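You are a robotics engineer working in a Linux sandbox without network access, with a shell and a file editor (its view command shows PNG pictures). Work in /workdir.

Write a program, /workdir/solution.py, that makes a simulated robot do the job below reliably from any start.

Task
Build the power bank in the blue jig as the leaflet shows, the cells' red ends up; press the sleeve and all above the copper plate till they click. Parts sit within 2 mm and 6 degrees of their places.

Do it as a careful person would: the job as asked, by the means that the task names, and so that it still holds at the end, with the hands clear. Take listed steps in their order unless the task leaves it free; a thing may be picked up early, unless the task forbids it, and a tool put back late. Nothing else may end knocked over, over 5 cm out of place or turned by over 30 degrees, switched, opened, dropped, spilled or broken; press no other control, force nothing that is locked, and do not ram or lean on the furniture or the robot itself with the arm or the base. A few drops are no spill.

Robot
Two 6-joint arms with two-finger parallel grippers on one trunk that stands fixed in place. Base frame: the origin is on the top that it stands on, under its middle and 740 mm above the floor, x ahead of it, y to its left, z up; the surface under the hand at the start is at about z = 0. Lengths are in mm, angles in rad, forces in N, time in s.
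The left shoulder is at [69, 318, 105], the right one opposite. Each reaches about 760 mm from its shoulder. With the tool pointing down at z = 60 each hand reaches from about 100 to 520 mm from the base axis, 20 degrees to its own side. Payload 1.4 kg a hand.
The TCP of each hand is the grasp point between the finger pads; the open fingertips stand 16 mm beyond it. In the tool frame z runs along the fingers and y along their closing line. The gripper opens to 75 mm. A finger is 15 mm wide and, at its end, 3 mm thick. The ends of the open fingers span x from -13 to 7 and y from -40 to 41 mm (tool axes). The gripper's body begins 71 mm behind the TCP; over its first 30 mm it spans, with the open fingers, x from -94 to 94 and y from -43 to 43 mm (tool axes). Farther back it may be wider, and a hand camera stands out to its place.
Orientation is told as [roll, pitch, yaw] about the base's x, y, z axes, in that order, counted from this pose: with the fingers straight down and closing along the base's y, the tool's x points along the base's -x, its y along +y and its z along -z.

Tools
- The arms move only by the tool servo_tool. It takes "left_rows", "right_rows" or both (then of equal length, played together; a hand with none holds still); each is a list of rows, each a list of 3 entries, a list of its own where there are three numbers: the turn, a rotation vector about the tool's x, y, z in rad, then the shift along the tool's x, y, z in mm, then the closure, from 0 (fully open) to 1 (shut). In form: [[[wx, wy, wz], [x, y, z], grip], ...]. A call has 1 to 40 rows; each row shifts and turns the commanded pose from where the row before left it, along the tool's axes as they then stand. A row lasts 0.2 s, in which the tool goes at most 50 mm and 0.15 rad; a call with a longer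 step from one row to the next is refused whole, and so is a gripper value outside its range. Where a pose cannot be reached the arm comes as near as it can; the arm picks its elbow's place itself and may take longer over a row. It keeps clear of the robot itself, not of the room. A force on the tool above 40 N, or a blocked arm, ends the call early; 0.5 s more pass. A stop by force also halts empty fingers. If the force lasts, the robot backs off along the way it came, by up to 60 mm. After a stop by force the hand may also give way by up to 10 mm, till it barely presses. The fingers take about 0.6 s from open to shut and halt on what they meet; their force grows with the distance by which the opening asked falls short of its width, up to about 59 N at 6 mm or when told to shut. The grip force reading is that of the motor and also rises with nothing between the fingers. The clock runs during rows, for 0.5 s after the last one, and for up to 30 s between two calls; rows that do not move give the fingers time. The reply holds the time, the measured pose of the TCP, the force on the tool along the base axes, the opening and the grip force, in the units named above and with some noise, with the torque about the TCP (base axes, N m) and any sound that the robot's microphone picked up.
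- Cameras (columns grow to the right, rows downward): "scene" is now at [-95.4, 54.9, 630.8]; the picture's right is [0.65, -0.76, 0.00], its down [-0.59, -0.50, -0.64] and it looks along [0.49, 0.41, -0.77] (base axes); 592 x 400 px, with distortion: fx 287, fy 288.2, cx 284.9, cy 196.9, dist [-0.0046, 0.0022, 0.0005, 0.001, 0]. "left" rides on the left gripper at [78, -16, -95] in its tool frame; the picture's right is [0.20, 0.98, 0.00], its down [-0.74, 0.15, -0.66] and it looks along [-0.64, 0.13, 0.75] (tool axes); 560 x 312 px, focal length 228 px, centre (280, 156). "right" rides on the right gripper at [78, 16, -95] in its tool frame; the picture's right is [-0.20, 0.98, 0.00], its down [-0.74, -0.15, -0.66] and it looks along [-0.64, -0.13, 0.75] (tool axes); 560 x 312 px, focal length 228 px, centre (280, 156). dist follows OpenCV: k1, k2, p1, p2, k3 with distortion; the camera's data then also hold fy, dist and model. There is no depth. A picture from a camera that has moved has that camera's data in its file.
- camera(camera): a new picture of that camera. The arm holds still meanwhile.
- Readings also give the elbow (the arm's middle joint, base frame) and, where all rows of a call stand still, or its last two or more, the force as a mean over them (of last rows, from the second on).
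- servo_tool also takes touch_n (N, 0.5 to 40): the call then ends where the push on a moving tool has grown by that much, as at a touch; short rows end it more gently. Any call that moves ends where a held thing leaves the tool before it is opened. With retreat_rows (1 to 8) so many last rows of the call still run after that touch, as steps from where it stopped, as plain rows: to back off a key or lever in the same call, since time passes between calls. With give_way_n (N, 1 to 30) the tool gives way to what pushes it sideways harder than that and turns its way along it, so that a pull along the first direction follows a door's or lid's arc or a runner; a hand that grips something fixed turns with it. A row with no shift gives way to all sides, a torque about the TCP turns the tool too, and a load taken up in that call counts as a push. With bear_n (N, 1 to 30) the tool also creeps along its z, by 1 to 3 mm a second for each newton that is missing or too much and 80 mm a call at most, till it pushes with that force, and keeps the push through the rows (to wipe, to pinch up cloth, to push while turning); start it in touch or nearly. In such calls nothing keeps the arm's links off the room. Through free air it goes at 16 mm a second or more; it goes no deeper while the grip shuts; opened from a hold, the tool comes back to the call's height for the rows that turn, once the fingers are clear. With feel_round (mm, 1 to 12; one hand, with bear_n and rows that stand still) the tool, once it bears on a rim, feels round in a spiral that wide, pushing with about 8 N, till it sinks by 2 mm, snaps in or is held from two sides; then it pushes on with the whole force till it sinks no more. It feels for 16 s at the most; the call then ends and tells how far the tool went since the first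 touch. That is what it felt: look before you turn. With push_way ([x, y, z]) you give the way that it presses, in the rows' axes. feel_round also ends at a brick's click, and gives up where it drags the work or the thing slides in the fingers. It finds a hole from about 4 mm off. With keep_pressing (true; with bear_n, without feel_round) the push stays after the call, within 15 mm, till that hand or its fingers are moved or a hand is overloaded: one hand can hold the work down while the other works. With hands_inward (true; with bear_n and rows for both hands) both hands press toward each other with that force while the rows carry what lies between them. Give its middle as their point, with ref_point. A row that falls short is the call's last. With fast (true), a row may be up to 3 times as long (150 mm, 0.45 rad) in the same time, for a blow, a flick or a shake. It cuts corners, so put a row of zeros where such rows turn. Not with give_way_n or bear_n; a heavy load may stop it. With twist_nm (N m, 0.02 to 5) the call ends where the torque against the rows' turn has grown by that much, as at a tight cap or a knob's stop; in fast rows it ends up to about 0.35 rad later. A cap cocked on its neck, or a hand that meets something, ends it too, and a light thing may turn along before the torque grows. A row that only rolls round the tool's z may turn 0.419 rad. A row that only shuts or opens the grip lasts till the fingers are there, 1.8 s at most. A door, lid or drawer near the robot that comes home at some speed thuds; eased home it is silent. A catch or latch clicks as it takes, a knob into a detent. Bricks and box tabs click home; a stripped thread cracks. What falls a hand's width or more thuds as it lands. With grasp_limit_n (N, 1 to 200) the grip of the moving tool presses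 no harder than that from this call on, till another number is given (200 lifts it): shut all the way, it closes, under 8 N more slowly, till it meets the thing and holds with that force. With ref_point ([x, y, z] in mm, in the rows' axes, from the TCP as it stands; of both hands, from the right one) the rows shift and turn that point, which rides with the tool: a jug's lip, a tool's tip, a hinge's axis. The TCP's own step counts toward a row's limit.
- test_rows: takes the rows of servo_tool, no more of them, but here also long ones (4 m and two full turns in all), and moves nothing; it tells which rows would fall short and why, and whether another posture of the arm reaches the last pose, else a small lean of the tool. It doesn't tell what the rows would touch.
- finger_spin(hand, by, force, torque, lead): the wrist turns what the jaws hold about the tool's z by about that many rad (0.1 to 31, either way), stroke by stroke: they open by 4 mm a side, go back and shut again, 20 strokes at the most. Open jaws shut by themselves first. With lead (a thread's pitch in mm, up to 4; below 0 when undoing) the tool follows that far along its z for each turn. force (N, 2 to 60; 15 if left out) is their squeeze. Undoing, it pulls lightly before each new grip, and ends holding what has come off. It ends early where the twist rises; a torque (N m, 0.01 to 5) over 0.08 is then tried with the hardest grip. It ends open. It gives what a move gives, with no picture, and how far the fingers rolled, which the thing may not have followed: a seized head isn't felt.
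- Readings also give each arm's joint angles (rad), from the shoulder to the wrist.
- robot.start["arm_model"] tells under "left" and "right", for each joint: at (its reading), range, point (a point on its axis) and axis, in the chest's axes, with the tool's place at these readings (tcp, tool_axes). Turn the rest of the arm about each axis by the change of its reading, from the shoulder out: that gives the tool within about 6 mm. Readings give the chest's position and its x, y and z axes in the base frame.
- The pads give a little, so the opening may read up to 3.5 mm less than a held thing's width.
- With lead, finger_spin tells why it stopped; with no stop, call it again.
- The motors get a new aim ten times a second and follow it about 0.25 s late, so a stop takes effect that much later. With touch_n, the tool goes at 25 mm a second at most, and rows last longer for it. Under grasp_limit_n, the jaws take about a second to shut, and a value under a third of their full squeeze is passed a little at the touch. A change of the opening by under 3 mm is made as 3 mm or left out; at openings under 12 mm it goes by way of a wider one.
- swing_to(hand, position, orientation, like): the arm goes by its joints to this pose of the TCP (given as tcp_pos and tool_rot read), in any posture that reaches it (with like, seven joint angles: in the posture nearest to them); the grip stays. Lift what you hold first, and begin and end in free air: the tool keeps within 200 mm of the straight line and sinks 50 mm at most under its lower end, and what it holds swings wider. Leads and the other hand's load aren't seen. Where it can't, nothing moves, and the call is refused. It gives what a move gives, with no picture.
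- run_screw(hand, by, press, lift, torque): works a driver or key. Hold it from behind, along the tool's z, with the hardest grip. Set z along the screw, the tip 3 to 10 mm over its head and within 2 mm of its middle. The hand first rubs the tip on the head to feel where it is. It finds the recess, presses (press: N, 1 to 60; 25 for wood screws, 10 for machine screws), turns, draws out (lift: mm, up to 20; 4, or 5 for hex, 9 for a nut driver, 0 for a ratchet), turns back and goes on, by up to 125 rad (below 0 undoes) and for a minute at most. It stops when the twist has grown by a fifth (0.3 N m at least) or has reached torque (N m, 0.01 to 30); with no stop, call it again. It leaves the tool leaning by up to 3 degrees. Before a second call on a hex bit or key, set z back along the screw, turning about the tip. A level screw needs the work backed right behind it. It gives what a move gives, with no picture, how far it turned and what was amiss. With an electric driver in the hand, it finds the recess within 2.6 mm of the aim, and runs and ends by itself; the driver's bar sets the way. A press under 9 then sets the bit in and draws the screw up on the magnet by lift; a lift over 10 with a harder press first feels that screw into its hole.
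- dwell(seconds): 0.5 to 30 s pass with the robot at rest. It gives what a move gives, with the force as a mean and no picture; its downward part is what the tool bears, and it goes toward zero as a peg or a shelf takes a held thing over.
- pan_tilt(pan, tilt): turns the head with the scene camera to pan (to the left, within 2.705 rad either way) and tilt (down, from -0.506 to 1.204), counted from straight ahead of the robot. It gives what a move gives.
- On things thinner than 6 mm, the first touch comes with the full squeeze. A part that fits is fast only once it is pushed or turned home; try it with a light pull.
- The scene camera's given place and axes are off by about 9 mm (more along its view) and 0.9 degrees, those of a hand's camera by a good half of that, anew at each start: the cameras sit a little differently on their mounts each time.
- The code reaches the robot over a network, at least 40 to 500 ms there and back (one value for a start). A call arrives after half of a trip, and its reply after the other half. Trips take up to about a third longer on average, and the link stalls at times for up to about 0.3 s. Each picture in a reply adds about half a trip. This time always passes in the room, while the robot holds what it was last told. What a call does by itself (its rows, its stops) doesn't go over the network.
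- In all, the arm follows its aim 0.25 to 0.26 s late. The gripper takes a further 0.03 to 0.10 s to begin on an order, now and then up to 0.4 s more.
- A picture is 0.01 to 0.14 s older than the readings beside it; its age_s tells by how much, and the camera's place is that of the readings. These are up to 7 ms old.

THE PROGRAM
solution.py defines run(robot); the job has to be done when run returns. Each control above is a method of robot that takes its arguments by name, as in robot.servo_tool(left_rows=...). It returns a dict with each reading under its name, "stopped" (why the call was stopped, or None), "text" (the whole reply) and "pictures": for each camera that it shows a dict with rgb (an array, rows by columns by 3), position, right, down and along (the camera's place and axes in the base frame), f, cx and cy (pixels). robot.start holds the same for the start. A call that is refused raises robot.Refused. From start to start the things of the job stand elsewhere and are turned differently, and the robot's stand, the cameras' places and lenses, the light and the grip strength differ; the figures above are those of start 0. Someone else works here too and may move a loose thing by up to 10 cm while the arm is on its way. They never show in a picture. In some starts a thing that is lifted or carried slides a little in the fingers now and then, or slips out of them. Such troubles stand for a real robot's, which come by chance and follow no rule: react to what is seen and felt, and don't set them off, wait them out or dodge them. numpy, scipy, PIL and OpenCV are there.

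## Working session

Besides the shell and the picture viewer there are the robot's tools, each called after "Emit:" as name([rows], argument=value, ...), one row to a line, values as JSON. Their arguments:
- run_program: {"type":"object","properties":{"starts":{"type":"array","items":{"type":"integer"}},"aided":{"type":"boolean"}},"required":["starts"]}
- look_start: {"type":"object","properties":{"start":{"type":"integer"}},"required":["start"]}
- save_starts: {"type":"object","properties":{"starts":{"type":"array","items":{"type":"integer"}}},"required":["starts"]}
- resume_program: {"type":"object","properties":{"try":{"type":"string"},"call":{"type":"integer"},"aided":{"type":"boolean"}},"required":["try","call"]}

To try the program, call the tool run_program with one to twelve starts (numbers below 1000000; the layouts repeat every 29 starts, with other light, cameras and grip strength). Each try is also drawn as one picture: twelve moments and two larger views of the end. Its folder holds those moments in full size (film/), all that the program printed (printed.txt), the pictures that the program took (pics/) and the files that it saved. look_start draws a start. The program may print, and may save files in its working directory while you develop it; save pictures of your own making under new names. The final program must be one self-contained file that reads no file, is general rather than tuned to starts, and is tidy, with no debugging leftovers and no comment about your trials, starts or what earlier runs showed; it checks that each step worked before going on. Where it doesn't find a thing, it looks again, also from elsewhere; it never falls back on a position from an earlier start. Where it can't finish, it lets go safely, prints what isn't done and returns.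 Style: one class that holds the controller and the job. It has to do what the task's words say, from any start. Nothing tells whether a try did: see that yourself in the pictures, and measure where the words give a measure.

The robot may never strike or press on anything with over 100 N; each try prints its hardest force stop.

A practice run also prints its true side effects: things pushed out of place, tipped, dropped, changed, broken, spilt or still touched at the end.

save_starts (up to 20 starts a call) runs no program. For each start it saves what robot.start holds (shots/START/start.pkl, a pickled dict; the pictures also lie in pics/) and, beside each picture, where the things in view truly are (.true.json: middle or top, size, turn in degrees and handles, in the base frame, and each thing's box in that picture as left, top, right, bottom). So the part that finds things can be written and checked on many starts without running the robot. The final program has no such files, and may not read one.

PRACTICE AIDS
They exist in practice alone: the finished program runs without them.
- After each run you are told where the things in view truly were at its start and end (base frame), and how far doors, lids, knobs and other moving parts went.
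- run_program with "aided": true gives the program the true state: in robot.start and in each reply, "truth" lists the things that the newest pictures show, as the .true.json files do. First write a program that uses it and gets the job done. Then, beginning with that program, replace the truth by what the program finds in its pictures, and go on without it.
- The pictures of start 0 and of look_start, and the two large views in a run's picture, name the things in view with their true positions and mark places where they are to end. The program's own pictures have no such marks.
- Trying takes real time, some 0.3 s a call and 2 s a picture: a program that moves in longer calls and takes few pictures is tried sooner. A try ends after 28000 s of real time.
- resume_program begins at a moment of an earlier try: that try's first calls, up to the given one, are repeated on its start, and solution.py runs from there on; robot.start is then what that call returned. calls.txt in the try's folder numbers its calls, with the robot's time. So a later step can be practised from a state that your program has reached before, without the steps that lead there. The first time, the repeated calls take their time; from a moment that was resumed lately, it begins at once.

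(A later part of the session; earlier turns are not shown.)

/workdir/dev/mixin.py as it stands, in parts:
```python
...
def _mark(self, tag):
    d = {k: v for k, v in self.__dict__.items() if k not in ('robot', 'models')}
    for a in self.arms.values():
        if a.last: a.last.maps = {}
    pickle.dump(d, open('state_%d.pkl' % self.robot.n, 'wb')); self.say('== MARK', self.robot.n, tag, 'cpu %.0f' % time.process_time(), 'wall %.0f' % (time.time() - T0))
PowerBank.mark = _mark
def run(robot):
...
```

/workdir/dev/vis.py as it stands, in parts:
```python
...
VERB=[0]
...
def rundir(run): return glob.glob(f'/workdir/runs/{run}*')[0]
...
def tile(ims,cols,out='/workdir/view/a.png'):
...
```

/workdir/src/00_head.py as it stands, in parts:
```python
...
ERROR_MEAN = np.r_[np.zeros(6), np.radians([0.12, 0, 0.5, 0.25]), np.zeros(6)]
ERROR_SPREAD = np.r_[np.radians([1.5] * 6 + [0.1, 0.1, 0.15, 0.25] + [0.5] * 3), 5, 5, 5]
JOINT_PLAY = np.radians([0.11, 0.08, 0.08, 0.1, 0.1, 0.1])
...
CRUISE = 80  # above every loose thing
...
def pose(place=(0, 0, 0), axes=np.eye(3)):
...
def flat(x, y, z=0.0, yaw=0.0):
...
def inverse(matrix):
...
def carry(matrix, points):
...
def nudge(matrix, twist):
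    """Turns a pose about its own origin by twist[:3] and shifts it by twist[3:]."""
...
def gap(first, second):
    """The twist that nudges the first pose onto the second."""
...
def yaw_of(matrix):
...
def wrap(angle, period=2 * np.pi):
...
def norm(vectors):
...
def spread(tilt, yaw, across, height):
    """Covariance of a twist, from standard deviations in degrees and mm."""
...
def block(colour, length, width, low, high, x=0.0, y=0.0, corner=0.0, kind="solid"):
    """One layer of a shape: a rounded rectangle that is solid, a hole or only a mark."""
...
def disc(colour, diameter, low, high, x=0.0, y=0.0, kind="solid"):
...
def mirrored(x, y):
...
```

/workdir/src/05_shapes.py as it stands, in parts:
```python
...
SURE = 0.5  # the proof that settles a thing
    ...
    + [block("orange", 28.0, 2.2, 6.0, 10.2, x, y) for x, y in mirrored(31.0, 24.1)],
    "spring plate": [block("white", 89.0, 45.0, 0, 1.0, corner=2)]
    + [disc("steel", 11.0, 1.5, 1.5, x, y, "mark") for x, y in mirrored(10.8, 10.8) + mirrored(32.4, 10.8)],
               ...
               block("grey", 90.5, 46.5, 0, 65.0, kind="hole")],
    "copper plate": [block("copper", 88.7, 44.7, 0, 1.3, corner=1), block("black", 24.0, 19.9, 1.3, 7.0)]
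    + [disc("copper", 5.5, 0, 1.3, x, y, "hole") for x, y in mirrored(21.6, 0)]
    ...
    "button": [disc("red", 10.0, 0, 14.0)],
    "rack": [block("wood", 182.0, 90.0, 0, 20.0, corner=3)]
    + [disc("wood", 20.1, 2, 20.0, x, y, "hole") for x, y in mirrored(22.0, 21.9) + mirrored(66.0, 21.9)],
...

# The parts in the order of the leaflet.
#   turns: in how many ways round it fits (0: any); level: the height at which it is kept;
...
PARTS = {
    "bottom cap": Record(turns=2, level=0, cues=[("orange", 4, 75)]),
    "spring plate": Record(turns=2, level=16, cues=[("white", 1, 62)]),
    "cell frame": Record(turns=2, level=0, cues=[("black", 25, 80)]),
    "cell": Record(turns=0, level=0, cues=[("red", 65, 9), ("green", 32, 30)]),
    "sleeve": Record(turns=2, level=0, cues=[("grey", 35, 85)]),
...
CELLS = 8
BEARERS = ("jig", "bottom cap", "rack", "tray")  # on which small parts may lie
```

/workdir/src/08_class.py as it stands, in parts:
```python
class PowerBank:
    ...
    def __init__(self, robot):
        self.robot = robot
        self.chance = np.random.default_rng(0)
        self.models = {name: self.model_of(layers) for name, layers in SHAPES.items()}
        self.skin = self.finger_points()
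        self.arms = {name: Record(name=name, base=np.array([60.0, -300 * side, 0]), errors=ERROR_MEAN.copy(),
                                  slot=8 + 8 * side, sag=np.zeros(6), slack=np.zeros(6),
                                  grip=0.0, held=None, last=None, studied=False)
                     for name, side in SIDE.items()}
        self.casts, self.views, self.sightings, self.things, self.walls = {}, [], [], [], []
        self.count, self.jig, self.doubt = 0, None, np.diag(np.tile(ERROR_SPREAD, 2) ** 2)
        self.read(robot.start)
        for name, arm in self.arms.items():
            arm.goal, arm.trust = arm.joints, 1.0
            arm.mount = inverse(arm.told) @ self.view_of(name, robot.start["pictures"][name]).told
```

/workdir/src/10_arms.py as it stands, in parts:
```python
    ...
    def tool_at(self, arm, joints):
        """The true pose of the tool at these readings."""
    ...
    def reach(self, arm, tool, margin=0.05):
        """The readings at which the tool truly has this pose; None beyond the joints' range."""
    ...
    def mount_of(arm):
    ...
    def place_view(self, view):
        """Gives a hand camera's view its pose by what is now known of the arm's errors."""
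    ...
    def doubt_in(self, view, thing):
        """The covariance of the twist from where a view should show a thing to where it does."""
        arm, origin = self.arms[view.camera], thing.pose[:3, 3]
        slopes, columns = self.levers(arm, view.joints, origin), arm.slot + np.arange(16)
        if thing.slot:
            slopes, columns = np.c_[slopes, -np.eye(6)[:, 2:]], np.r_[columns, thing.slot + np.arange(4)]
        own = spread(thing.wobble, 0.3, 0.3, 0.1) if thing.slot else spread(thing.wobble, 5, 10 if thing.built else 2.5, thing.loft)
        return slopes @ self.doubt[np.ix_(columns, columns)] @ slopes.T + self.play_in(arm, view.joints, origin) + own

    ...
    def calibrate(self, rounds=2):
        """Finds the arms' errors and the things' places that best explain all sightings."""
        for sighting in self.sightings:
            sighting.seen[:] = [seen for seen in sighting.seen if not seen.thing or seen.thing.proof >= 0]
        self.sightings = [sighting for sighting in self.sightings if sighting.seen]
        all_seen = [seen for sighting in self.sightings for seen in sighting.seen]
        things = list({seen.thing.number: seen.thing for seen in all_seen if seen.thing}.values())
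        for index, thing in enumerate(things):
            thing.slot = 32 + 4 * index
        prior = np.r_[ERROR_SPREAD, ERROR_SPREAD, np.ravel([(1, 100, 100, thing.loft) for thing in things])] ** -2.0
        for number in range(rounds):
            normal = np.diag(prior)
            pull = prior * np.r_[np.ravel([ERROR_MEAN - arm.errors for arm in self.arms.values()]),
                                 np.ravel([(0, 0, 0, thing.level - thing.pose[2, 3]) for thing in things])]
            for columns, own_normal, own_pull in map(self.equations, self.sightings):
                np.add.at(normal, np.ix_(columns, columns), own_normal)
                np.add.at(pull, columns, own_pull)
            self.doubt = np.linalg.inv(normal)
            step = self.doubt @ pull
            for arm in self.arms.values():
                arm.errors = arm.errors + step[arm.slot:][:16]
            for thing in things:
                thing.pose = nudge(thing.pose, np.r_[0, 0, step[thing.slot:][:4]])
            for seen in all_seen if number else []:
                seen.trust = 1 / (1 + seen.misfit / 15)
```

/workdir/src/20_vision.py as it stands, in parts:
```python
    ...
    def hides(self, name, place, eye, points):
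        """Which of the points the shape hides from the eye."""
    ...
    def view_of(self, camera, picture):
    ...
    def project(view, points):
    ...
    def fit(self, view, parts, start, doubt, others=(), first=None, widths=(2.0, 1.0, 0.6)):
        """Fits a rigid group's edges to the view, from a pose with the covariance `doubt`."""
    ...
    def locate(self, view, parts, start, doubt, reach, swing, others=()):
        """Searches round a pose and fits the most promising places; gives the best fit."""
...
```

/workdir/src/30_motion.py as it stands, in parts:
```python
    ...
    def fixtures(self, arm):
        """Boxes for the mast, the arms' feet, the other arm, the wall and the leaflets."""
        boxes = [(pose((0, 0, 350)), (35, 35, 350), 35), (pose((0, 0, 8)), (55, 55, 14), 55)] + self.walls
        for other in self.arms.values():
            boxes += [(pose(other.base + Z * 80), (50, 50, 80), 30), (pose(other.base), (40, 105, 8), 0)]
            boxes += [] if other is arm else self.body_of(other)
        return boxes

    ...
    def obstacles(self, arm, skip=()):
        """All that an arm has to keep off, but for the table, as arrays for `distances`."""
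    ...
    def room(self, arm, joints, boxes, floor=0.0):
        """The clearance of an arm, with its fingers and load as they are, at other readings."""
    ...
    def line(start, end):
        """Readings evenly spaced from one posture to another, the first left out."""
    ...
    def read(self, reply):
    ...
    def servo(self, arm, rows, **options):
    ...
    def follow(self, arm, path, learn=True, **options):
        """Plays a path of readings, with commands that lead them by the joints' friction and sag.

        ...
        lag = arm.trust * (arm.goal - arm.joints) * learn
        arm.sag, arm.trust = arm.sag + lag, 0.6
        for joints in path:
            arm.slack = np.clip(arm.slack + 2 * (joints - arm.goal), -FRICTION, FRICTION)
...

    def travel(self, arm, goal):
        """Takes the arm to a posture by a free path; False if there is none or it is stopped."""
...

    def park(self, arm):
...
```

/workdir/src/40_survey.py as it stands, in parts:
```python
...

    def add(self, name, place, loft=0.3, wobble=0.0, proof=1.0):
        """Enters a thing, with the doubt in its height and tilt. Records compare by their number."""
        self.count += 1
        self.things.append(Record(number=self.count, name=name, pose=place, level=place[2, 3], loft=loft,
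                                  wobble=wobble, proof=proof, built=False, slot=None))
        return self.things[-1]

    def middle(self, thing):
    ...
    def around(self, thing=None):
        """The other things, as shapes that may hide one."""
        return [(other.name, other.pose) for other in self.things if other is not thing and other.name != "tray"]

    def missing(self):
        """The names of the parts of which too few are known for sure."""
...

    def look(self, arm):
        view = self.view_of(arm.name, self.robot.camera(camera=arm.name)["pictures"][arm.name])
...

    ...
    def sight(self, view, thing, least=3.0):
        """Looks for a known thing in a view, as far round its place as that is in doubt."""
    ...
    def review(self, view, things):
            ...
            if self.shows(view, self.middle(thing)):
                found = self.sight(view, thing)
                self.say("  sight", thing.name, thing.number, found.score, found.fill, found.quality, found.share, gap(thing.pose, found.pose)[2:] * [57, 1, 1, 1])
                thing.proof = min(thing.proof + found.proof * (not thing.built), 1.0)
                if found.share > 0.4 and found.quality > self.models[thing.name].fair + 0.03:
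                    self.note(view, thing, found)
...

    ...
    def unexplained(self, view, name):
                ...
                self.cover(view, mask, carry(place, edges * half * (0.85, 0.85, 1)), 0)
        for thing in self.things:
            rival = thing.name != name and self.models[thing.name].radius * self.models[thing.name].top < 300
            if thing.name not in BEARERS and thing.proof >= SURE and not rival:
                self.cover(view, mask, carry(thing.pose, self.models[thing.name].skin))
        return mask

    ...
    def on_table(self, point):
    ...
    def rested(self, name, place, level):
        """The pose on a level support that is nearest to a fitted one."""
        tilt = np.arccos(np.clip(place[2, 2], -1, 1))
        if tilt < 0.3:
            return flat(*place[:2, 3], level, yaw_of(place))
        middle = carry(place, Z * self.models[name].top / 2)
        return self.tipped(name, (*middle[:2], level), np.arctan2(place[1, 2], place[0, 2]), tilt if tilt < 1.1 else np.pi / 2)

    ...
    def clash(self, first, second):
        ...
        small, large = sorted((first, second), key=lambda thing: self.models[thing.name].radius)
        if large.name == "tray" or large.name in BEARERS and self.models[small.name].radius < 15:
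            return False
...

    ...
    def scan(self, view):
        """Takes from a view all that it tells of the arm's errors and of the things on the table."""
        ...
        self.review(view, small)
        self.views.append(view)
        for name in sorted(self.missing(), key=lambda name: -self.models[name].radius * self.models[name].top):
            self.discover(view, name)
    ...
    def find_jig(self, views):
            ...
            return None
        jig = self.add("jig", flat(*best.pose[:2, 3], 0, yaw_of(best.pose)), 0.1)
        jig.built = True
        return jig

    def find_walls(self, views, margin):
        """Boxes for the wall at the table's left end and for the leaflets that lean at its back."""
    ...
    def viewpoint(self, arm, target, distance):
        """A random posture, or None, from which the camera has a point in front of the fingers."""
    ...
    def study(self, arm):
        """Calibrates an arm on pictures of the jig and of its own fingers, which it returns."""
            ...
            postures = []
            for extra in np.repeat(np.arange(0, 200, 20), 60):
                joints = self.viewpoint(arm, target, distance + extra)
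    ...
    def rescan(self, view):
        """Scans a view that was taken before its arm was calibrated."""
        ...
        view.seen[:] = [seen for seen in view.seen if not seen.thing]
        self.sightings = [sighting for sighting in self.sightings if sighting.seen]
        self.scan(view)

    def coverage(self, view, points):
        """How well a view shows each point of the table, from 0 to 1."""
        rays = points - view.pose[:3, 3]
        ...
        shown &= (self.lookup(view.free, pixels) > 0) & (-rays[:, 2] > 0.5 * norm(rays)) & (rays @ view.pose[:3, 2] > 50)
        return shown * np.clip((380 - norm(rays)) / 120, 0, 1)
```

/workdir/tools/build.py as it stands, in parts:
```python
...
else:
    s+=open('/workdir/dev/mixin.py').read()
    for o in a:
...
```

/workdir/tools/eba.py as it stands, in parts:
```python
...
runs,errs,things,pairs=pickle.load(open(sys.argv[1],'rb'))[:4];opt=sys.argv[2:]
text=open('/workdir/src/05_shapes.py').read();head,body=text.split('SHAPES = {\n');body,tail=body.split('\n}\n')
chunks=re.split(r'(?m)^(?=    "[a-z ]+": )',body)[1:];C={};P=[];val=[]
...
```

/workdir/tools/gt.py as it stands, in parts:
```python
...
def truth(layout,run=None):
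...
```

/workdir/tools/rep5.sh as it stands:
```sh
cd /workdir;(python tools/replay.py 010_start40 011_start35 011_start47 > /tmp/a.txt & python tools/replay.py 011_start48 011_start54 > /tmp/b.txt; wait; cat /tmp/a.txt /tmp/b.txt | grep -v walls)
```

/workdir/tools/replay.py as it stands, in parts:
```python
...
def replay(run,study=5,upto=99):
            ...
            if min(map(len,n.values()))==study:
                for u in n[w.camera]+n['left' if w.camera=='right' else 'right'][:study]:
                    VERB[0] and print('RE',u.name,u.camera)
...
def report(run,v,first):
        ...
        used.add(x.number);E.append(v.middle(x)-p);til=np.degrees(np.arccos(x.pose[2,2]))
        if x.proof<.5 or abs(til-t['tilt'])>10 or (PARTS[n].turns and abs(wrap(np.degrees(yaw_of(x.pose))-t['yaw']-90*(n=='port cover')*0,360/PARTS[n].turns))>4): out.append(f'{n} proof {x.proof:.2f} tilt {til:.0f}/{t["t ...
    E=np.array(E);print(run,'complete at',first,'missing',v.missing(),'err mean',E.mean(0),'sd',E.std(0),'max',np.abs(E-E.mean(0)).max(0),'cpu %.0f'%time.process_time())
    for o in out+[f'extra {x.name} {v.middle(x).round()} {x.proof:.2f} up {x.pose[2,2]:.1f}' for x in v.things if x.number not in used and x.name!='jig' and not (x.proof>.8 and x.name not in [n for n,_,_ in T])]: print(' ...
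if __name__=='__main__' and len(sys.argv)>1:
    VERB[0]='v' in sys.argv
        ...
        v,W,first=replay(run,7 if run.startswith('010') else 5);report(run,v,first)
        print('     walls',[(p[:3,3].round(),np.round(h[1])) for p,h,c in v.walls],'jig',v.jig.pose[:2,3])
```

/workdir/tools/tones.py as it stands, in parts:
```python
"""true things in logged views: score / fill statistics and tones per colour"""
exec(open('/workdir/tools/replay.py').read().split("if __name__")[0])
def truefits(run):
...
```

```bash
cd /workdir && cat > /tmp/plate.py <<'E'
exec(open('/workdir/tools/replay.py').read().split("if __name__")[0])
ims=[]
for run in ('010_start40','011_start35','011_start54'):
    v,W,_=replay(run,7 if run.startswith('010') else 5);T=truth(int(rundir(run).split('start')[-1]),rundir(run))
    A=[(p[:2],v.middle(x)[:2]) for n,p,t in T for x in v.things if x.name==n and x.proof>.4 and norm(v.middle(x)-p)<35]
    M=cv2.estimateAffinePartial2D(np.float32([a for a,b in A]),np.float32([b for a,b in A]),ransacReprojThreshold=4)[0]
    for by in (300,-300):
        gx,gy=np.meshgrid(np.arange(160,-40,-.7),np.arange(by+130,by-130,-.7),indexing='ij')
        G=np.dstack([gx,gy,np.ones_like(gx)])@M.T;G=np.dstack([G,np.full(gx.shape,3.)]);S=[]
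        for w in W:
            if w.camera=='scene': continue
            v.place_view(w);c=v.coverage(w,G[::10,::10].reshape(-1,3));S.append((c.sum(),w))
        for c,w in sorted(S,key=lambda e:-e[0])[:2]:
            im=cv2.remap(w.image,np.float32(v.project(w,G)),None,cv2.INTER_CUBIC).clip(0,255).astype(np.uint8)[...,::-1].copy()
            for k in range(-40,161,20): cv2.line(im,(0,int((160-k)/.7)),(6 if k!=60 else 400,int((160-k)/.7)),(0,255,255),1)
            for k in range(-120,121,20): cv2.line(im,(int((130-k)/.7),0),(int((130-k)/.7),6 if k else 400),(0,255,255),1)
            cv2.putText(im,f'{run[-2:]} {by} {w.k}{w.camera}',(10,22),0,.45,(0,0,255));ims.append(im)
tile(ims,4)
E
python /tmp/plate.py
```

```text
(no output)
```

View /workdir/view/a.png

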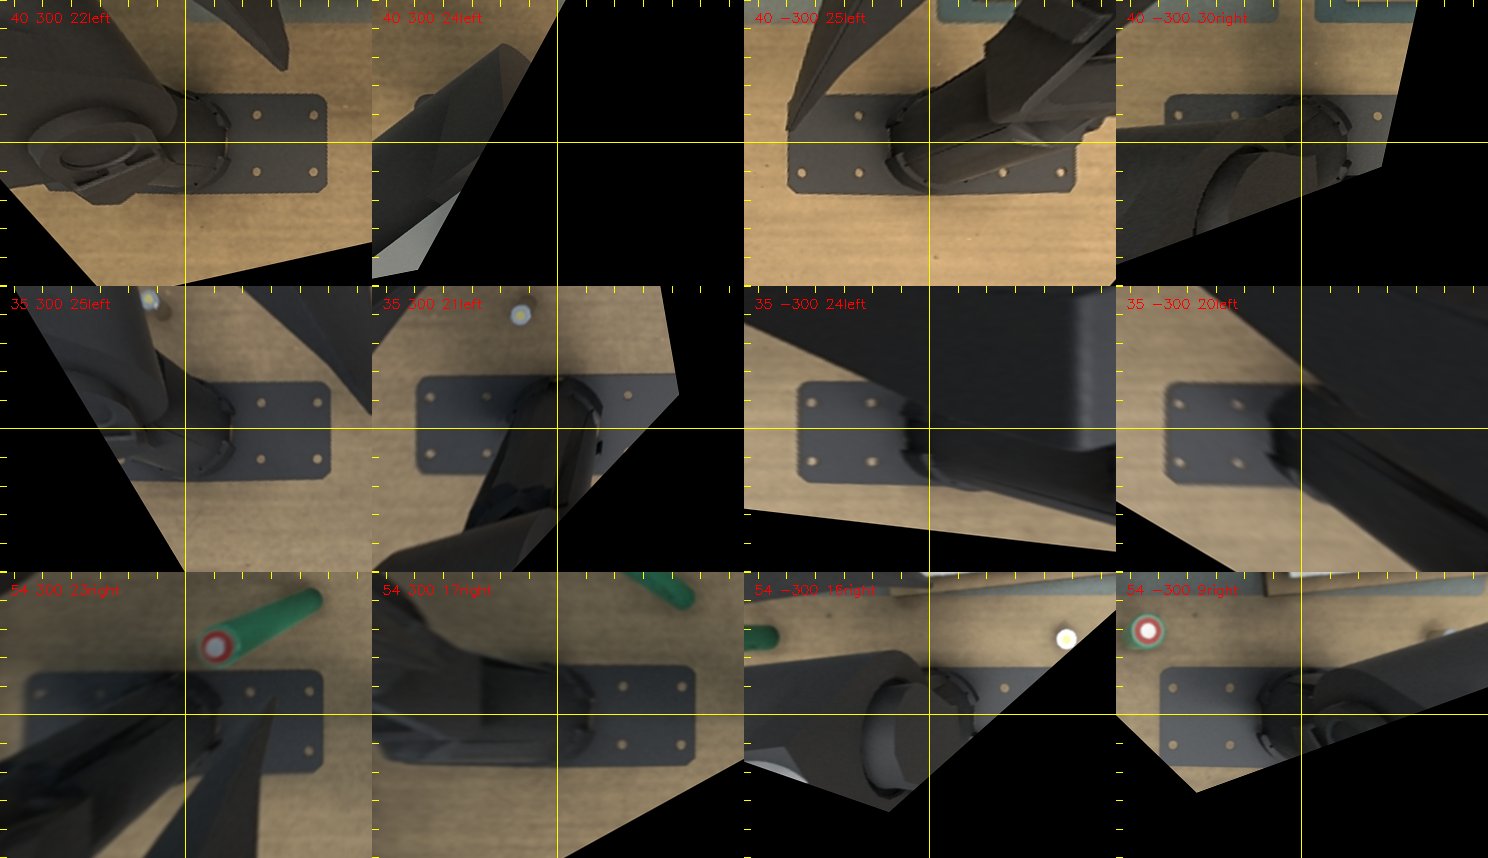

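```bash
cd /workdir && cat > /tmp/plate.py <<'E'
exec(open('/workdir/tools/replay.py').read().split("if __name__")[0])
ims=[]
for run in ('010_start40','011_start35'):
    v,W,_=replay(run,7 if run.startswith('010') else 5)
    cp=[t for t in v.things if t.name=='copper plate'][0].pose;print(v.jig.pose[:2,3],cp[:2,3],[(t.name,(inverse(cp)@t.pose)[:3,3]) for t in v.things if t.name in('board','spring plate','port cover')])
    cp=flat(*cp[:2,3],0,wrap(yaw_of(cp)+np.pi/2,np.pi))
    for P,z in ((flat(v.jig.pose[0,3]+20,v.jig.pose[1,3]+170),20),(cp@flat(0,-20),8)):
        gx,gy=np.meshgrid(np.arange(140,-140,-.7),np.arange(140,-140,-.7),indexing='ij')
        G=carry(P,np.dstack([gx,gy,np.full(gx.shape,z)]));S=[]
        for w in W:
            if w.camera=='scene': continue
            v.place_view(w);c=v.coverage(w,G[60:-60:10,60:-60:10].reshape(-1,3));S.append((c.sum(),w))
        for c,w in sorted(S,key=lambda e:-e[0])[:2]:
            im=cv2.remap(w.image,np.float32(v.project(w,G)),None,cv2.INTER_CUBIC).clip(0,255).astype(np.uint8)[...,::-1].copy()
            for k in range(-140,141,20):
                for j in range(-140,141,20): cv2.circle(im,(int((140-j)/.7),int((140-k)/.7)),1 if j and k else 2,(0,255,255),-1)
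            cv2.putText(im,f'{run[-2:]} {w.k}{w.camera}',(10,22),0,.45,(0,0,255));ims.append(im)
tile(ims,4)
E
python /tmp/plate.py
```

```text
[215.04   8.74] [ 314.35 -177.72] [('spring plate', array([-0.02, 78.18,  0.53])), ('board', array([ -0.26, -78.39,  -0.86])), ('port cover', array([-95.68, -77.42,  -2.32])), ('port cover', array([509.08, 217.05,  -0.4 ]))]
[256.57 215.  ] [262.71  16.75] [('spring plate', array([ 0.16, 78.45,  0.73])), ('board', array([  0.28, -77.66,   0.38])), ('port cover', array([-94.85, -76.54,  -0.68]))]
```

View /workdir/view/a.png

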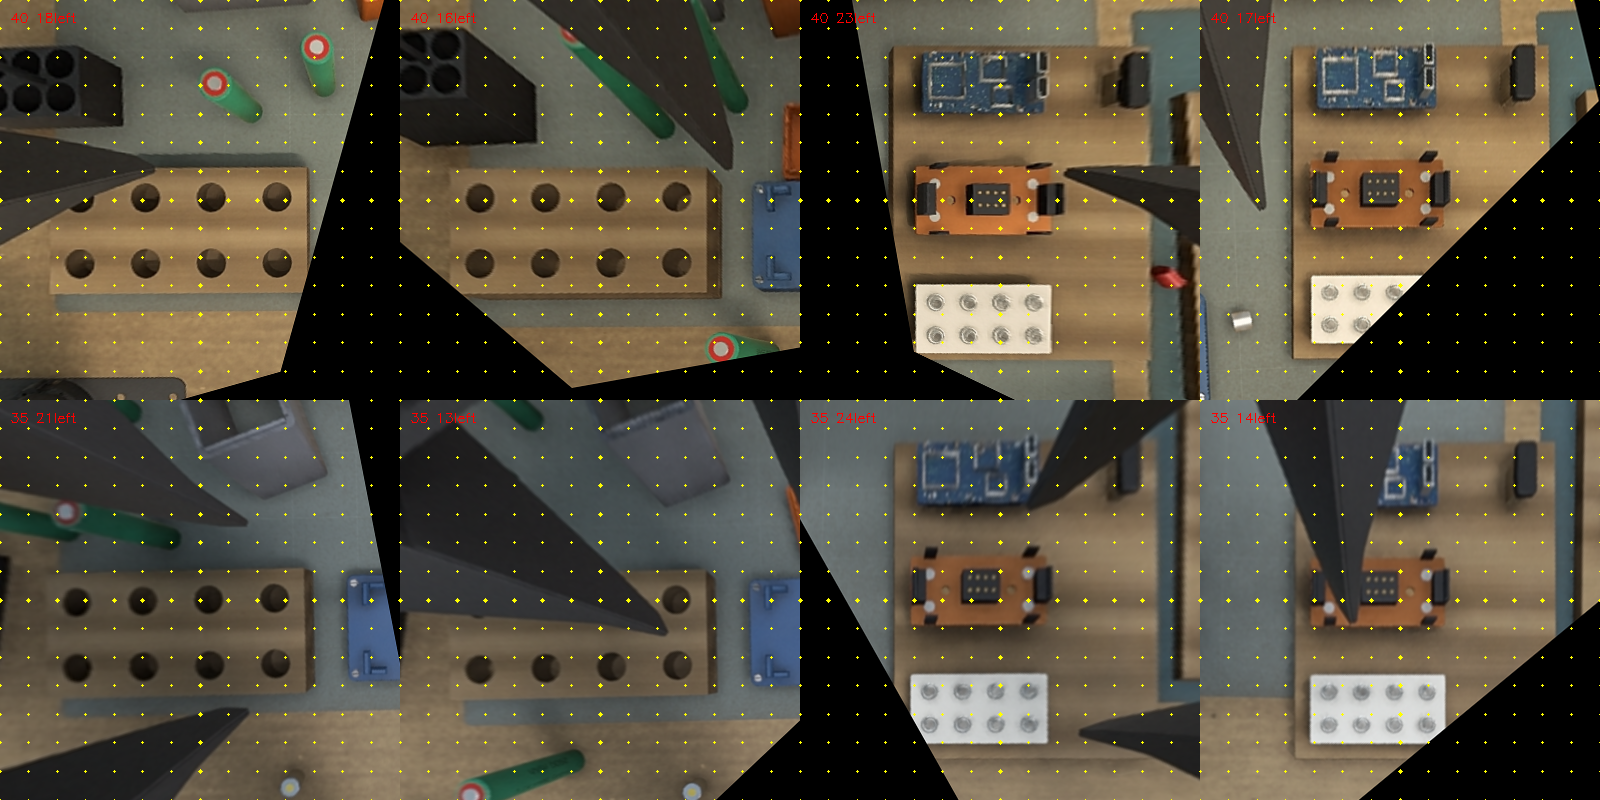

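```bash
cd /workdir && python - <<'E'
s=open('src/05_shapes.py').read()
a=s.index('    "rack": [');b=s.index("# The parts in the order")
s=s[:a]+'''    "rack": [block("wood", 180.0, 88.0, 0, 20.0)]
    + [disc("wood", 20.1, 2, 20.0, x, y, "hole") for x, y in mirrored(23.0, 23.0) + mirrored(69.0, 23.0)],
    "tray": [block("wood", 180.0, 220.0, 0, 8.0)],
    "foot": [block("finger", 70.0, 200.0, 0, 3.0, corner=6.0)]
    + [disc("finger", 6.2, 0, 3.0, x, y, "hole") for x, y in mirrored(20, 50) + mirrored(20, 90)],
    "post": [disc("finger", 84, 0, 400)],
}

'''+s[b:]
s=s.replace('BEARERS = ("jig", "bottom cap", "rack", "tray")','BEARERS = ("jig", "bottom cap", "rack", "tray", "foot")')
open('src/05_shapes.py','w').write(s)

s=open('src/10_arms.py').read()
s=s.replace("np.ravel([(1, 100, 100, thing.loft) for thing in things])]","np.ravel([(thing.free / 100, thing.free, thing.free, thing.loft) for thing in things])]")
s=s.replace("own = spread(thing.wobble, 0.3, 0.3, 0.1) if thing.slot else","own = spread(thing.wobble, 0.3, 0.3, 0.1) if thing.slot or thing.free < 1 else")
s=s.replace('''        for index, thing in enumerate(things):
            thing.slot''','''        for thing in self.things:
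            thing.slot = None
        for index, thing in enumerate(things):
            thing.slot''')
open('src/10_arms.py','w').write(s)

s=open('src/30_motion.py').read()
s=s.replace("boxes += [(pose(other.base + Z * 80), (50, 50, 80), 30), (pose(other.base), (40, 105, 8), 0)]","boxes += [(pose(other.base + Z * 22), (38, 38, 22), 38), (pose(other.base + Z * 100), (52, 52, 58), 45)]")
s=s.replace("Boxes for the mast, the arms' feet,","Boxes for the mast, the arms' posts,")
s=s.replace('''        arm.sag, arm.trust = arm.sag + lag, 0.6
''','''        arm.sag = arm.sag + lag
        arm.trust = 0.7 if np.abs(path[-1] - arm.goal).max() > 0.2 else max(0.2, arm.trust / (1 + arm.trust))
''')
s=s.replace('''    def travel(self''','''    def glide(self, arm, tool, step=10.0, **options):
        """Takes the tool straight to a true pose; False if that is out of reach or it is stopped."""
        start = self.tool_at(arm, arm.goal)
        twist = gap(start, tool)
        count = int(max(norm(twist[:3]) * 150, norm(twist[3:])) / step) + 1
        path = [self.reach(arm, nudge(start, twist * k / count), 0.0) for k in range(1, count + 1)]
        return all(joints is not None for joints in path) and self.follow(arm, path, **options)

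    def set_fingers(self, arm, opening, **options):
        arm.grip = float(np.clip(1 - opening / 75, 0, 1))
        return self.servo(arm, np.zeros((1, 6)), **options)

    def travel(self''')
open('src/30_motion.py','w').write(s)

s=open('src/40_survey.py').read()
s=s.replace('''    def add(self, name, place, loft=0.3, wobble=0.0, proof=1.0):
        """Enters a thing, with the doubt in its height and tilt. Records compare by their number."""''','''    def add(self, name, place, loft=0.3, wobble=0.0, built=False, free=100.0):
        """Enters a thing, with the doubt in its height, tilt and place. Records compare by their number."""''')
s=s.replace("wobble=wobble, proof=proof, built=False, slot=None))","wobble=wobble, free=free, proof=1.0, built=built, slot=None, looks=0))")
s=s.replace('''        jig = self.add("jig", flat(*best.pose[:2, 3], 0, yaw_of(best.pose)), 0.1)
        jig.built = True
        return jig''','''        return self.add("jig", flat(*best.pose[:2, 3], 0, yaw_of(best.pose)), 0.1, built=True)''')
s=s.replace('''        return [(other.name, other.pose) for other in self.things if other is not thing and other.name != "tray"]''','''        posts = [("post", pose(place)) for place in [np.zeros(3)] + [arm.base for arm in self.arms.values()]]
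        return posts + [(other.name, other.pose) for other in self.things if other is not thing and other.name not in ("tray", "foot")]''')
s=s.replace('if large.name == "tray" or large.name in BEARERS','if large.name == "tray" and small.name != "tray" or large.name in BEARERS')
s=s.replace('''        for name in sorted(self.missing(), key''','''        for name in sorted({*self.missing(), *self.tall()}, key''')
s=s.replace('''    def look(self, arm):''','''    def loose(self, name=None):
        return [thing for thing in self.things if not thing.built and name in (None, thing.name)]

    def tall(self):
        """The names of the loose parts that could be in the hand's way wherever someone puts them."""
        return [thing.name for thing in self.loose() if self.models[thing.name].top > 20]

    def look(self, arm):''')
s+='''    def best_views(self, arm, points, interest):
        """The postures of an arm that show most of what is of interest, each with its worth."""
        boxes, offers = self.obstacles(arm), []
        for target in points[self.chance.choice(len(points), 300, p=interest / interest.sum())]:
            joints = self.viewpoint(arm, target, self.chance.uniform(170, 280))
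            if joints is not None:
                view = Record(pose=self.tool_at(arm, joints) @ self.mount_of(arm), f=arm.last.f, centre=arm.last.centre, free=arm.last.free)
                offers.append((self.coverage(view, points) @ interest, joints, view))
        offers.sort(key=lambda offer: -offer[0])
        free = (offer for offer in offers if self.room(arm, offer[1], boxes, CRUISE - 10) > 10)
        return [(self.coverage(view, points, True) @ interest, arm, joints) for _, joints, view in itertools.islice(free, 6)]

    def use(self, arm):
        """Parks the other arm."""
        for other in self.arms.values():
            if other is not arm:
                self.park(other)
        self.busy = arm

    def explore(self, names, limit=40):
        """Looks at the least known parts of the table until no part of these names is missing."""
        for _ in range(limit):
            if not set(names) & set(self.missing()):
                break
            doubtful = [thing for thing in self.loose() if thing.proof < SURE and thing.name in self.missing()]
            points = np.vstack([self.table] + [self.middle(thing) + Z * self.models[thing.name].top / 4 for thing in doubtful])
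            interest = np.r_[self.interest, [(20 + 200 * thing.proof) * 0.5 ** thing.looks for thing in doubtful]] + 1e-6
            offers = [offer for arm in self.arms.values() for offer in self.best_views(arm, points, interest)]
            for worth, arm, joints in sorted(offers, key=lambda offer: -offer[0] * (1.5 if offer[1] is self.busy else 1)):
                self.use(arm)
                if self.travel(arm, joints):
                    break
            view = self.look(self.busy)
            self.say("explore", self.busy.name, worth, self.interest.sum(), self.missing(), [(t.name, round(float(t.proof), 2)) for t in doubtful])
            for thing in doubtful:
                thing.looks += self.coverage(view, self.middle(thing)[None])[0]
            self.scan(view)
        return not set(names) & set(self.missing())

    def anchor(self, view):
        """Gives a view of the scene camera its pose by the large things that are known."""
        parts = [(thing.name, inverse(self.jig.pose) @ thing.pose) for thing in self.things if thing.name in PARTS or thing is self.jig]
        parts = [part for part in parts if self.models[part[0]].radius > 30]
        found = self.locate(view, parts, self.jig.pose, spread(1, 1, 12, 10), 30, 0.0)
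        found = self.fit(view, parts, self.jig.pose, spread(1, 1, 12, 10), first=found.pose)
        self.say("anchor", found.score, gap(self.jig.pose, found.pose) * [57, 57, 57, 1, 1, 1])
        if found.score > 0.25:
            view.pose = self.jig.pose @ inverse(found.pose) @ view.pose

    def find_furniture(self, view):
        """Enters the rack beside the jig and the tray under the plates, which low fingers could meet."""
        found = self.locate(view, [("rack", np.eye(4))], self.jig.pose @ flat(-185, 15), spread(0.3, 20, 50, 0.5), 80, 0.4, self.around())
        self.say("rack", found.score, found.quality, found.pose[:3, 3])
        if found.score > 0.2:
            self.add("rack", self.rested("rack", found.pose, 0), built=True)
        for plate in self.loose("copper plate")[:1]:
            yaw = wrap(yaw_of(plate.pose) + np.pi / 2, np.pi) - np.pi / 2
            self.add("tray", flat(*plate.pose[:2, 3], 0, yaw) @ flat(35, 0), built=True)

    def survey(self):
        """Finds the jig, calibrates both arms and finds all parts; False if there is no jig."""
        for arm in self.arms.values():
            self.park(arm)
        scenes = []
        for pans in ((0.55, -0.45), (0.1, 1.0, -0.9)):
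            for pan in pans if not self.jig else ():
                self.robot.pan_tilt(pan=pan, tilt=0.95)
                scenes.append(self.view_of("scene", self.robot.camera(camera="scene")["pictures"]["scene"]))
            self.jig = self.jig or self.find_jig(scenes)
        if not self.jig:
            return False
        x, y = self.jig.pose[:2, 3]
        self.walls = self.find_walls(scenes, 25)
        self.table = np.array([(a, b, 10) for a in np.arange(-15, x + 300, 15) for b in np.arange(y - 370, y + 520, 15) if self.on_table((a, b))], float)
        self.interest = np.exp(-norm(self.table - (x + 40, y + 40, 10)) / 400)
        views = []
        for arm in sorted(self.arms.values(), key=lambda arm: -norm(arm.base - self.jig.pose[:3, 3])):
            self.use(arm)
            views += self.study(arm)
        for arm in self.arms.values():
            self.add("foot", pose(arm.base), 0.5, built=True, free=0.01)
        self.walls = self.find_walls(scenes, 0)
        for view in views[::-1]:
            self.rescan(view)
        self.explore(PARTS)
        for view in scenes:
            self.anchor(view)
        self.walls = self.find_walls(scenes, 3)
        self.find_furniture(scenes[0])
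        return True

'''
s=s.replace('''    def coverage(self, view, points):
        """How well a view shows each point of the table, from 0 to 1."""''','''    def coverage(self, view, points, exact=False):
        """How well a view shows each point of the table, from 0 to 1; exactly, with what hides them."""''')
s=s.replace('''        return shown * np.clip((380 - norm(rays)) / 120, 0, 1)
''','''        for name, place in self.around() if exact else ():
            if self.models[name].radius > 30 and self.models[name].top > 20:
                chosen = shown & (norm(points[:, :2] - place[:2, 3]) > 20)
                shown[chosen] = ~self.hides(name, place, view.pose[:3, 3], points[chosen])
        return shown * np.clip((360 - norm(rays)) / 130, 0, 1)

''')
s=s.replace('''        self.views.append(view)
''','''        self.views = self.views[-24:] + [view]
        self.interest *= 1 - 0.85 * self.coverage(view, self.table, True)
''')
s=s.replace("        self.sightings = [sighting for sighting in self.sightings if sighting.seen]\n        self.scan(view)","        self.sightings = [sighting for sighting in self.sightings if sighting.seen]\n        self.scan(view)")
s=s.replace("            for extra in np.repeat","            for extra in np.repeat")
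open('src/40_survey.py','w').write(s)
s=open('src/08_class.py').read()
s=s.replace("        self.read(robot.start)","        self.busy, self.table, self.interest = None, np.zeros((0, 3)), np.zeros(0)\n        self.read(robot.start)")
open('src/08_class.py','w').write(s)
s=open('dev/mixin.py').read()
s=s.replace("        if a.last: a.last.maps = {}\n","        if a.last: a.last.maps = {}\n    d['views'] = []\n")
open('dev/mixin.py','w').write(s)
s=open('tools/replay.py').read()
s=s.replace("                for u in n[w.camera]+","                for a in v.arms.values(): v.add('foot',pose(a.base),.5,built=True,free=.01)\n                for u in n[w.camera]+")
s=s.replace("x.name!='jig' and","x.name in PARTS and")
open('tools/replay.py','w').write(s)
E
cat > src/60_job.py <<'E'
    def build(self):
        self.survey()
        self.say([(t.name, self.middle(t).round().tolist(), round(float(t.proof), 2)) for t in self.things])
E
sh tools/rep5.sh
```

```text
gauge deg 0.22 scale 1.002 at mast [ 3.73 -2.25]
010_start40 complete at None missing ['cell'] err mean [ 0.   -0.   -0.38] sd [0.46 0.33 0.74] max [0.94 1.   2.31] cpu 37
     cell proof 0.41 tilt 0/0 yaw -7/80.0
     indicator proof 1.00 tilt 18/0 yaw 100/106.0
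     extra indicator [  93. -244.    1.] 0.21 up 0.0
     extra port cover [117. 339.  20.] 0.10 up 1.0
     extra port cover [  84. -247.   19.] 0.17 up 1.0
     extra button [ 255. -316.    7.] 0.69 up 0.9
gauge deg 0.76 scale 1.006 at mast [-0.75 -0.75]
011_start35 complete at None missing ['cell', 'indicator'] err mean [ 0.07 -0.02 -0.19] sd [0.83 0.63 1.21] max [2.9  1.37 4.21] cpu 67
     MISS cell [424.87 451.64  33.  ] tilt 0
     cell proof 0.19 tilt 0/0 yaw 8/107.0
     cell proof 0.20 tilt 0/0 yaw -4/-72.0
     cell proof 0.42 tilt 0/0 yaw 5/-64.0
     cell proof 0.21 tilt 0/0 yaw -3/-159.0
     cell proof 0.45 tilt 0/0 yaw -23/-54.0
     indicator proof 0.32 tilt 0/0 yaw 10/19.0
     button proof 1.00 tilt 17/90 yaw 84/-82.0
     extra cell [118. 511.   9.] 0.11 up 0.0
gauge deg 1.58 scale 1.004 at mast [-6.42 -3.16]
011_start47 complete at None missing ['cell', 'top cap'] err mean [-0.04  0.01 -0.69] sd [0.31 0.26 0.4 ] max [0.57 0.44 1.25] cpu 98
     cell proof 0.46 tilt 0/0 yaw -1/-164.0
     cell proof 0.12 tilt 0/0 yaw -4/-63.0
     MISS cell [464.59 137.32  33.  ] tilt 0
     extra port cover [ 101. -301.   20.] 0.09 up 1.0
     extra port cover [369.  32.  19.] 0.25 up 1.0
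     extra port cover [  91. -235.   19.] 0.12 up 1.0
     extra cell [501. 194.   9.] 0.05 up 0.0
gauge deg -2.12 scale 1.006 at mast [-20.31   3.28]
011_start48 complete at None missing ['cell', 'sleeve', 'torch'] err mean [-0.09  0.   -0.25] sd [1.07 0.77 0.85] max [2.26 1.6  2.94] cpu 28
     cell proof 0.45 tilt 0/0 yaw 23/148.0
     sleeve proof 0.40 tilt 0/0 yaw 112/115.0
     indicator proof 1.00 tilt 18/0 yaw 94/114.0
     torch proof 0.19 tilt 90/90 yaw -93/1.0
     button proof 0.61 tilt 0/90 yaw 1/102.0
     extra torch [  61. -251.    9.] 0.16 up 0.0
gauge deg 0.23 scale 1.002 at mast [0.84 2.9 ]
011_start54 complete at None missing ['cell', 'sleeve', 'copper plate', 'torch', 'indicator'] err mean [-0.05 -0.12 -0.21] sd [0.47 0.57 1.39] max [0.93 1.39 3.98] cpu 63
     MISS cell [ 443.79 -317.84   33.  ] tilt 0
     cell proof 0.42 tilt 0/0 yaw -31/-158.0
     MISS cell [22.53 90.12 33.  ] tilt 0
     MISS cell [142.23 213.78  33.  ] tilt 0
     copper plate proof 0.44 tilt 0/0 yaw 96/-84.0
     sleeve proof 0.27 tilt 0/0 yaw -180/0.0
     button proof 1.00 tilt 18/90 yaw -105/-170.0
     indicator proof 0.19 tilt 39/34 yaw -85/-173.0
     torch proof 0.13 tilt 0/0 yaw 5/-111.0
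     extra port cover [  97. -270.   20.] 0.10 up 1.0
     extra cell [ 464. -328.    9.] 0.01 up 0.0
     extra port cover [  97. -243.   19.] 0.08 up 1.0
     extra torch [48. 15. 14.] 0.05 up 0.0
```

```bash
cd /workdir && python - <<'E'
s=open('src/40_survey.py').read()
s=s.replace("        if tilt < 0.3:\n","        if tilt < (0.42 if name == \"indicator\" else 0.9):\n").replace("tilt if tilt < 1.1 else np.pi / 2)","tilt if tilt < 0.9 else np.pi / 2)")
s=s.replace("found = self.sight(view, thing)\n                self.say(\"  sight\"","found = self.sight(view, thing, 20 if thing.name == \"foot\" else 3)\n                self.say(\"  sight\"")
open('src/40_survey.py','w').write(s)
s=open('src/10_arms.py').read()
s=s.replace("spread(thing.wobble, 5, 10 if thing.built else 2.5, thing.loft)","spread(thing.wobble, 5 + 4 * thing.wobble, 10 if thing.built else 2.5, thing.loft)")
open('src/10_arms.py','w').write(s)
E
python - <<'E' > /tmp/o.txt
import sys;sys.argv=['x']
exec(open('/workdir/tools/replay.py').read())
VERB[0]=1
v,W,first=replay('011_start48');report('011_start48',v,first)
for a in v.arms.values(): print('ERR',np.degrees(a.errors[:13]),a.errors[13:]);print('SD ',np.degrees(np.sqrt(np.diag(v.doubt))[a.slot:][:13]))
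for s in v.sightings: print('MIS',s.arm.name,[(x.thing.name[:6] if x.thing else 'F',round(x.misfit)) for x in s.seen])
E
grep -E "foot|ERR|SD|MIS|gauge|PIC|^RE" /tmp/o.txt | cut -c1-220
```

```text
PIC 011/3 right
PIC 011/4 right
PIC 011/5 right
PIC 011/6 right
PIC 011/7 right
PIC 011/8 left
PIC 011/9 left
PIC 011/10 left
PIC 011/11 left
PIC 011/12 left
RE 011/8 left
RE 011/9 left
RE 011/10 left
RE 011/11 left
  sight foot 2 0.6 0.58 0.26 0.39 [-1.64 -6.13  6.61 -1.91]
RE 011/12 left
RE 011/3 right
RE 011/4 right
RE 011/5 right
RE 011/6 right
RE 011/7 right
PIC 011/13 left
PIC 011/14 left
PIC 011/15 left
PIC 011/16 left
PIC 011/17 left
PIC 011/18 left
  sight foot 2 0.67 0.84 0.51 0.38 [ -1.85 -10.86   4.35  -0.38]
PIC 011/19 left
PIC 011/20 left
PIC 011/21 left
PIC 011/22 left
PIC 011/23 left
PIC 011/24 left
  sight foot 3 0.13 0.38 0.03 0.37 [ -1.94 -14.9   -3.56   0.44]
PIC 011/25 left
gauge deg -2.18 scale 1.006 at mast [-20.67   3.28]
ERR [ 2.49 -0.53  0.32  1.48  0.74 -2.55  0.15 -0.04  0.61  0.44 -0.05  0.08  0.42] [-1.68  1.69  9.63]
SD  [0.18 0.19 0.24 0.09 0.06 0.18 0.04 0.08 0.1  0.17 0.06 0.07 0.17]
ERR [-3.8  -0.35  1.94  8.64 -2.71 -2.87  0.18 -0.04  0.54  0.61 -0.08 -0.31 -0.13] [ 5.01  3.97 -3.23]
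SD  [0.12 0.44 0.46 0.17 0.11 0.3  0.08 0.09 0.14 0.2  0.08 0.09 0.17]
MIS right [('F', 0), ('jig', 2), ('spring', 2), ('copper', 5), ('cell', 7), ('indica', 2), ('cell', 3), ('cell', 5), ('button', 7)]
MIS right [('F', 0), ('jig', 15), ('bottom', 3), ('spring', 3), ('cell', 1), ('indica', 1), ('cell', 0), ('button', 26)]
MIS right [('F', 1), ('jig', 1), ('bottom', 4), ('spring', 2), ('copper', 0), ('cell', 4), ('indica', 0), ('cell', 1), ('cell', 0), ('cell', 1), ('cell f', 0)]
MIS right [('F', 0), ('jig', 4), ('bottom', 4), ('copper', 1), ('cell', 0), ('indica', 1), ('cell', 2), ('board', 1), ('top ca', 1)]
MIS right [('F', 0), ('jig', 5), ('bottom', 13), ('indica', 2), ('cell', 2), ('cell', 3), ('cell', 4)]
MIS left [('F', 24)]
MIS left [('F', 1), ('jig', 2), ('cell', 2), ('bottom', 70), ('indica', 1)]
MIS left [('F', 1), ('jig', 1), ('cell', 4), ('bottom', 1), ('spring', 1), ('copper', 1), ('indica', 2), ('cell', 0)]
MIS left [('F', 1), ('jig', 5), ('bottom', 4), ('cell', 1), ('copper', 3), ('indica', 4)]
MIS left [('F', 1), ('jig', 1), ('bottom', 1), ('copper', 0), ('cell', 0), ('indica', 1), ('board', 2)]
MIS left [('jig', 7), ('bottom', 2), ('copper', 1), ('board', 1), ('cell', 1), ('indica', 0), ('cell', 2), ('cell', 1), ('cell f', 1)]
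MIS left [('jig', 1), ('bottom', 2), ('cell', 1), ('cell', 1), ('cell', 1), ('cell f', 5), ('cell', 14)]
MIS left [('sleeve', 1), ('cell', 1)]
MIS left [('spring', 2), ('copper', 1), ('board', 0), ('cell', 1), ('cell', 1), ('port c', 2), ('button', 19), ('torch', 1)]
MIS left [('bottom', 5), ('cell', 2), ('top ca', 1), ('cell f', 1)]
MIS left [('cell', 1), ('cell', 1)]
MIS left [('jig', 0), ('cell', 1), ('cell', 1)]
MIS left [('port c', 0), ('button', 8), ('torch', 4)]
MIS left [('sleeve', 0)]
MIS left [('cell', 1), ('cell', 1)]
MIS left [('jig', 3), ('bottom', 0), ('spring', 4), ('copper', 1), ('board', 0), ('top ca', 1), ('indica', 0), ('port c', 1)]
MIS left [('button', 4), ('torch', 8), ('torch', 4)]
MIS left [('bottom', 1), ('cell', 6), ('cell f', 7), ('cell', 13)]
```

```bash
cd /workdir && python - <<'E'
s=open('src/40_survey.py').read()
s=s.replace("if found.share > 0.4 and found.quality > self.models[thing.name].fair + 0.03:","if (found.share > 0.4 or found.count > 60) and found.quality > self.models[thing.name].fair + 0.03:")
open('src/40_survey.py','w').write(s)
s=open('src/05_shapes.py').read()
s=s.replace('"foot": [block("finger"','"foot": [block("slate"').replace('[disc("finger", 6.2','[disc("slate", 6.2').replace('''    "wood":''','''    "slate": ((-0.12, 0.10), (-0.12, 0.15), (-2.0, -0.1)),
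    "wood":''',1)
open('src/05_shapes.py','w').write(s)
s=open('src/00_head.py').read()
s=s.replace("np.radians([1.5] * 6 + [0.1,","np.radians([1.5, 1.5, 1.5, 3, 2.5, 2.5, 0.1,")
open('src/00_head.py','w').write(s)
s=open('tools/replay.py').read()
s=s.replace("        print('     walls'","        for a in v.arms.values(): print('   ERR',np.degrees(a.errors[:13]),a.errors[13:])\n        print('     walls'")
open('tools/replay.py','w').write(s)
E
sh tools/rep5.sh | grep -E "gauge|ERR|button|indic|start"
```

```text
gauge deg 0.06 scale 1.002 at mast [ 2.76 -2.05]
010_start40 complete at None missing ['cell'] err mean [-0.   -0.   -0.41] sd [0.43 0.22 0.63] max [0.88 0.45 1.72] cpu 37
     extra indicator [  91. -241.    4.] 0.16 up 0.0
     extra button [ 254. -315.    4.] 0.60 up 1.0
   ERR [-0.29 -0.51 -0.37 -0.74 -1.24 -1.39  0.2   0.06  0.53  0.61 -0.52  0.07  0.41] [ 5.61 -2.98 -0.45]
   ERR [ 0.86 -0.2  -0.38 -0.55  2.   -0.2   0.16 -0.05  0.52  0.96  0.28 -0.4   0.15] [10.68  5.74 -2.96]
gauge deg 0.70 scale 1.007 at mast [-0.86 -1.25]
011_start35 complete at None missing ['cell', 'indicator'] err mean [ 0.09 -0.06 -0.35] sd [0.47 0.55 1.01] max [0.81 1.15 3.65] cpu 68
     indicator proof 0.26 tilt 0/0 yaw -5/19.0
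   ERR [-0.85  0.17 -0.55  0.73 -0.63 -3.32 -0.    0.14  0.6   0.58  0.01 -0.09 -0.09] [-1.9   1.38  1.02]
   ERR [ 1.69 -0.16 -0.56 -2.18  0.89 -1.29  0.17 -0.02  0.52  0.36  0.3   0.48  0.41] [ 2.81 -1.07 -6.29]
gauge deg 0.18 scale 1.002 at mast [ 0.37 -0.56]
011_start47 complete at None missing ['cell', 'top cap'] err mean [-0.03  0.01 -0.7 ] sd [0.32 0.31 0.49] max [0.55 0.48 1.38] cpu 103
     extra button [354. -16.   4.] 0.75 up 0.0
   ERR [-2.2   0.74 -0.75  2.01 -0.65 -0.85  0.04  0.1   0.63  0.29  0.46  0.31  0.26] [ 0.89 -1.74 -0.29]
   ERR [-0.15 -0.05 -0.32 -0.37 -1.14 -2.66  0.09  0.01  0.38  0.41 -0.27 -0.07  0.25] [ 3.64  1.32 -3.19]
gauge deg 0.14 scale 1.007 at mast [-8.03 -0.65]
011_start48 complete at None missing ['cell', 'sleeve', 'torch'] err mean [-0.07  0.03 -0.39] sd [0.81 0.72 0.55] max [1.76 1.99 1.31] cpu 31
   ERR [ 0.07 -0.16 -0.01  1.39  0.57 -2.65  0.11  0.02  0.55  0.33 -0.18  0.07  0.34] [-1.72  1.39  9.73]
   ERR [-4.79  3.94 -2.28  9.5  -3.18 -6.24 -0.24  0.16  0.6   0.59  0.1  -0.13 -0.16] [ 4.59  4.4  -3.59]
gauge deg 0.22 scale 1.002 at mast [0.25 2.14]
011_start54 complete at None missing ['cell', 'sleeve', 'copper plate', 'torch', 'indicator'] err mean [-0.12 -0.09 -0.36] sd [0.48 0.69 0.98] max [1.1  1.26 3.25] cpu 66
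     button proof 0.75 tilt 0/90 yaw -51/-170.0
     indicator proof 0.20 tilt 34/34 yaw -84/-173.0
   ERR [-2.33 -0.36  0.57  1.89 -2.21 -3.13  0.13 -0.01  0.49  0.56  0.05  0.2   0.06] [-2.62  4.22  5.35]
   ERR [-0.44 -0.3  -0.45  0.33 -1.99  4.22  0.22  0.09  0.73  1.   -0.64 -0.07 -0.54] [ 6.45 -5.57  0.77]
```

```bash
cd /workdir && python tools/build.py
```

```text
1397 lines
```

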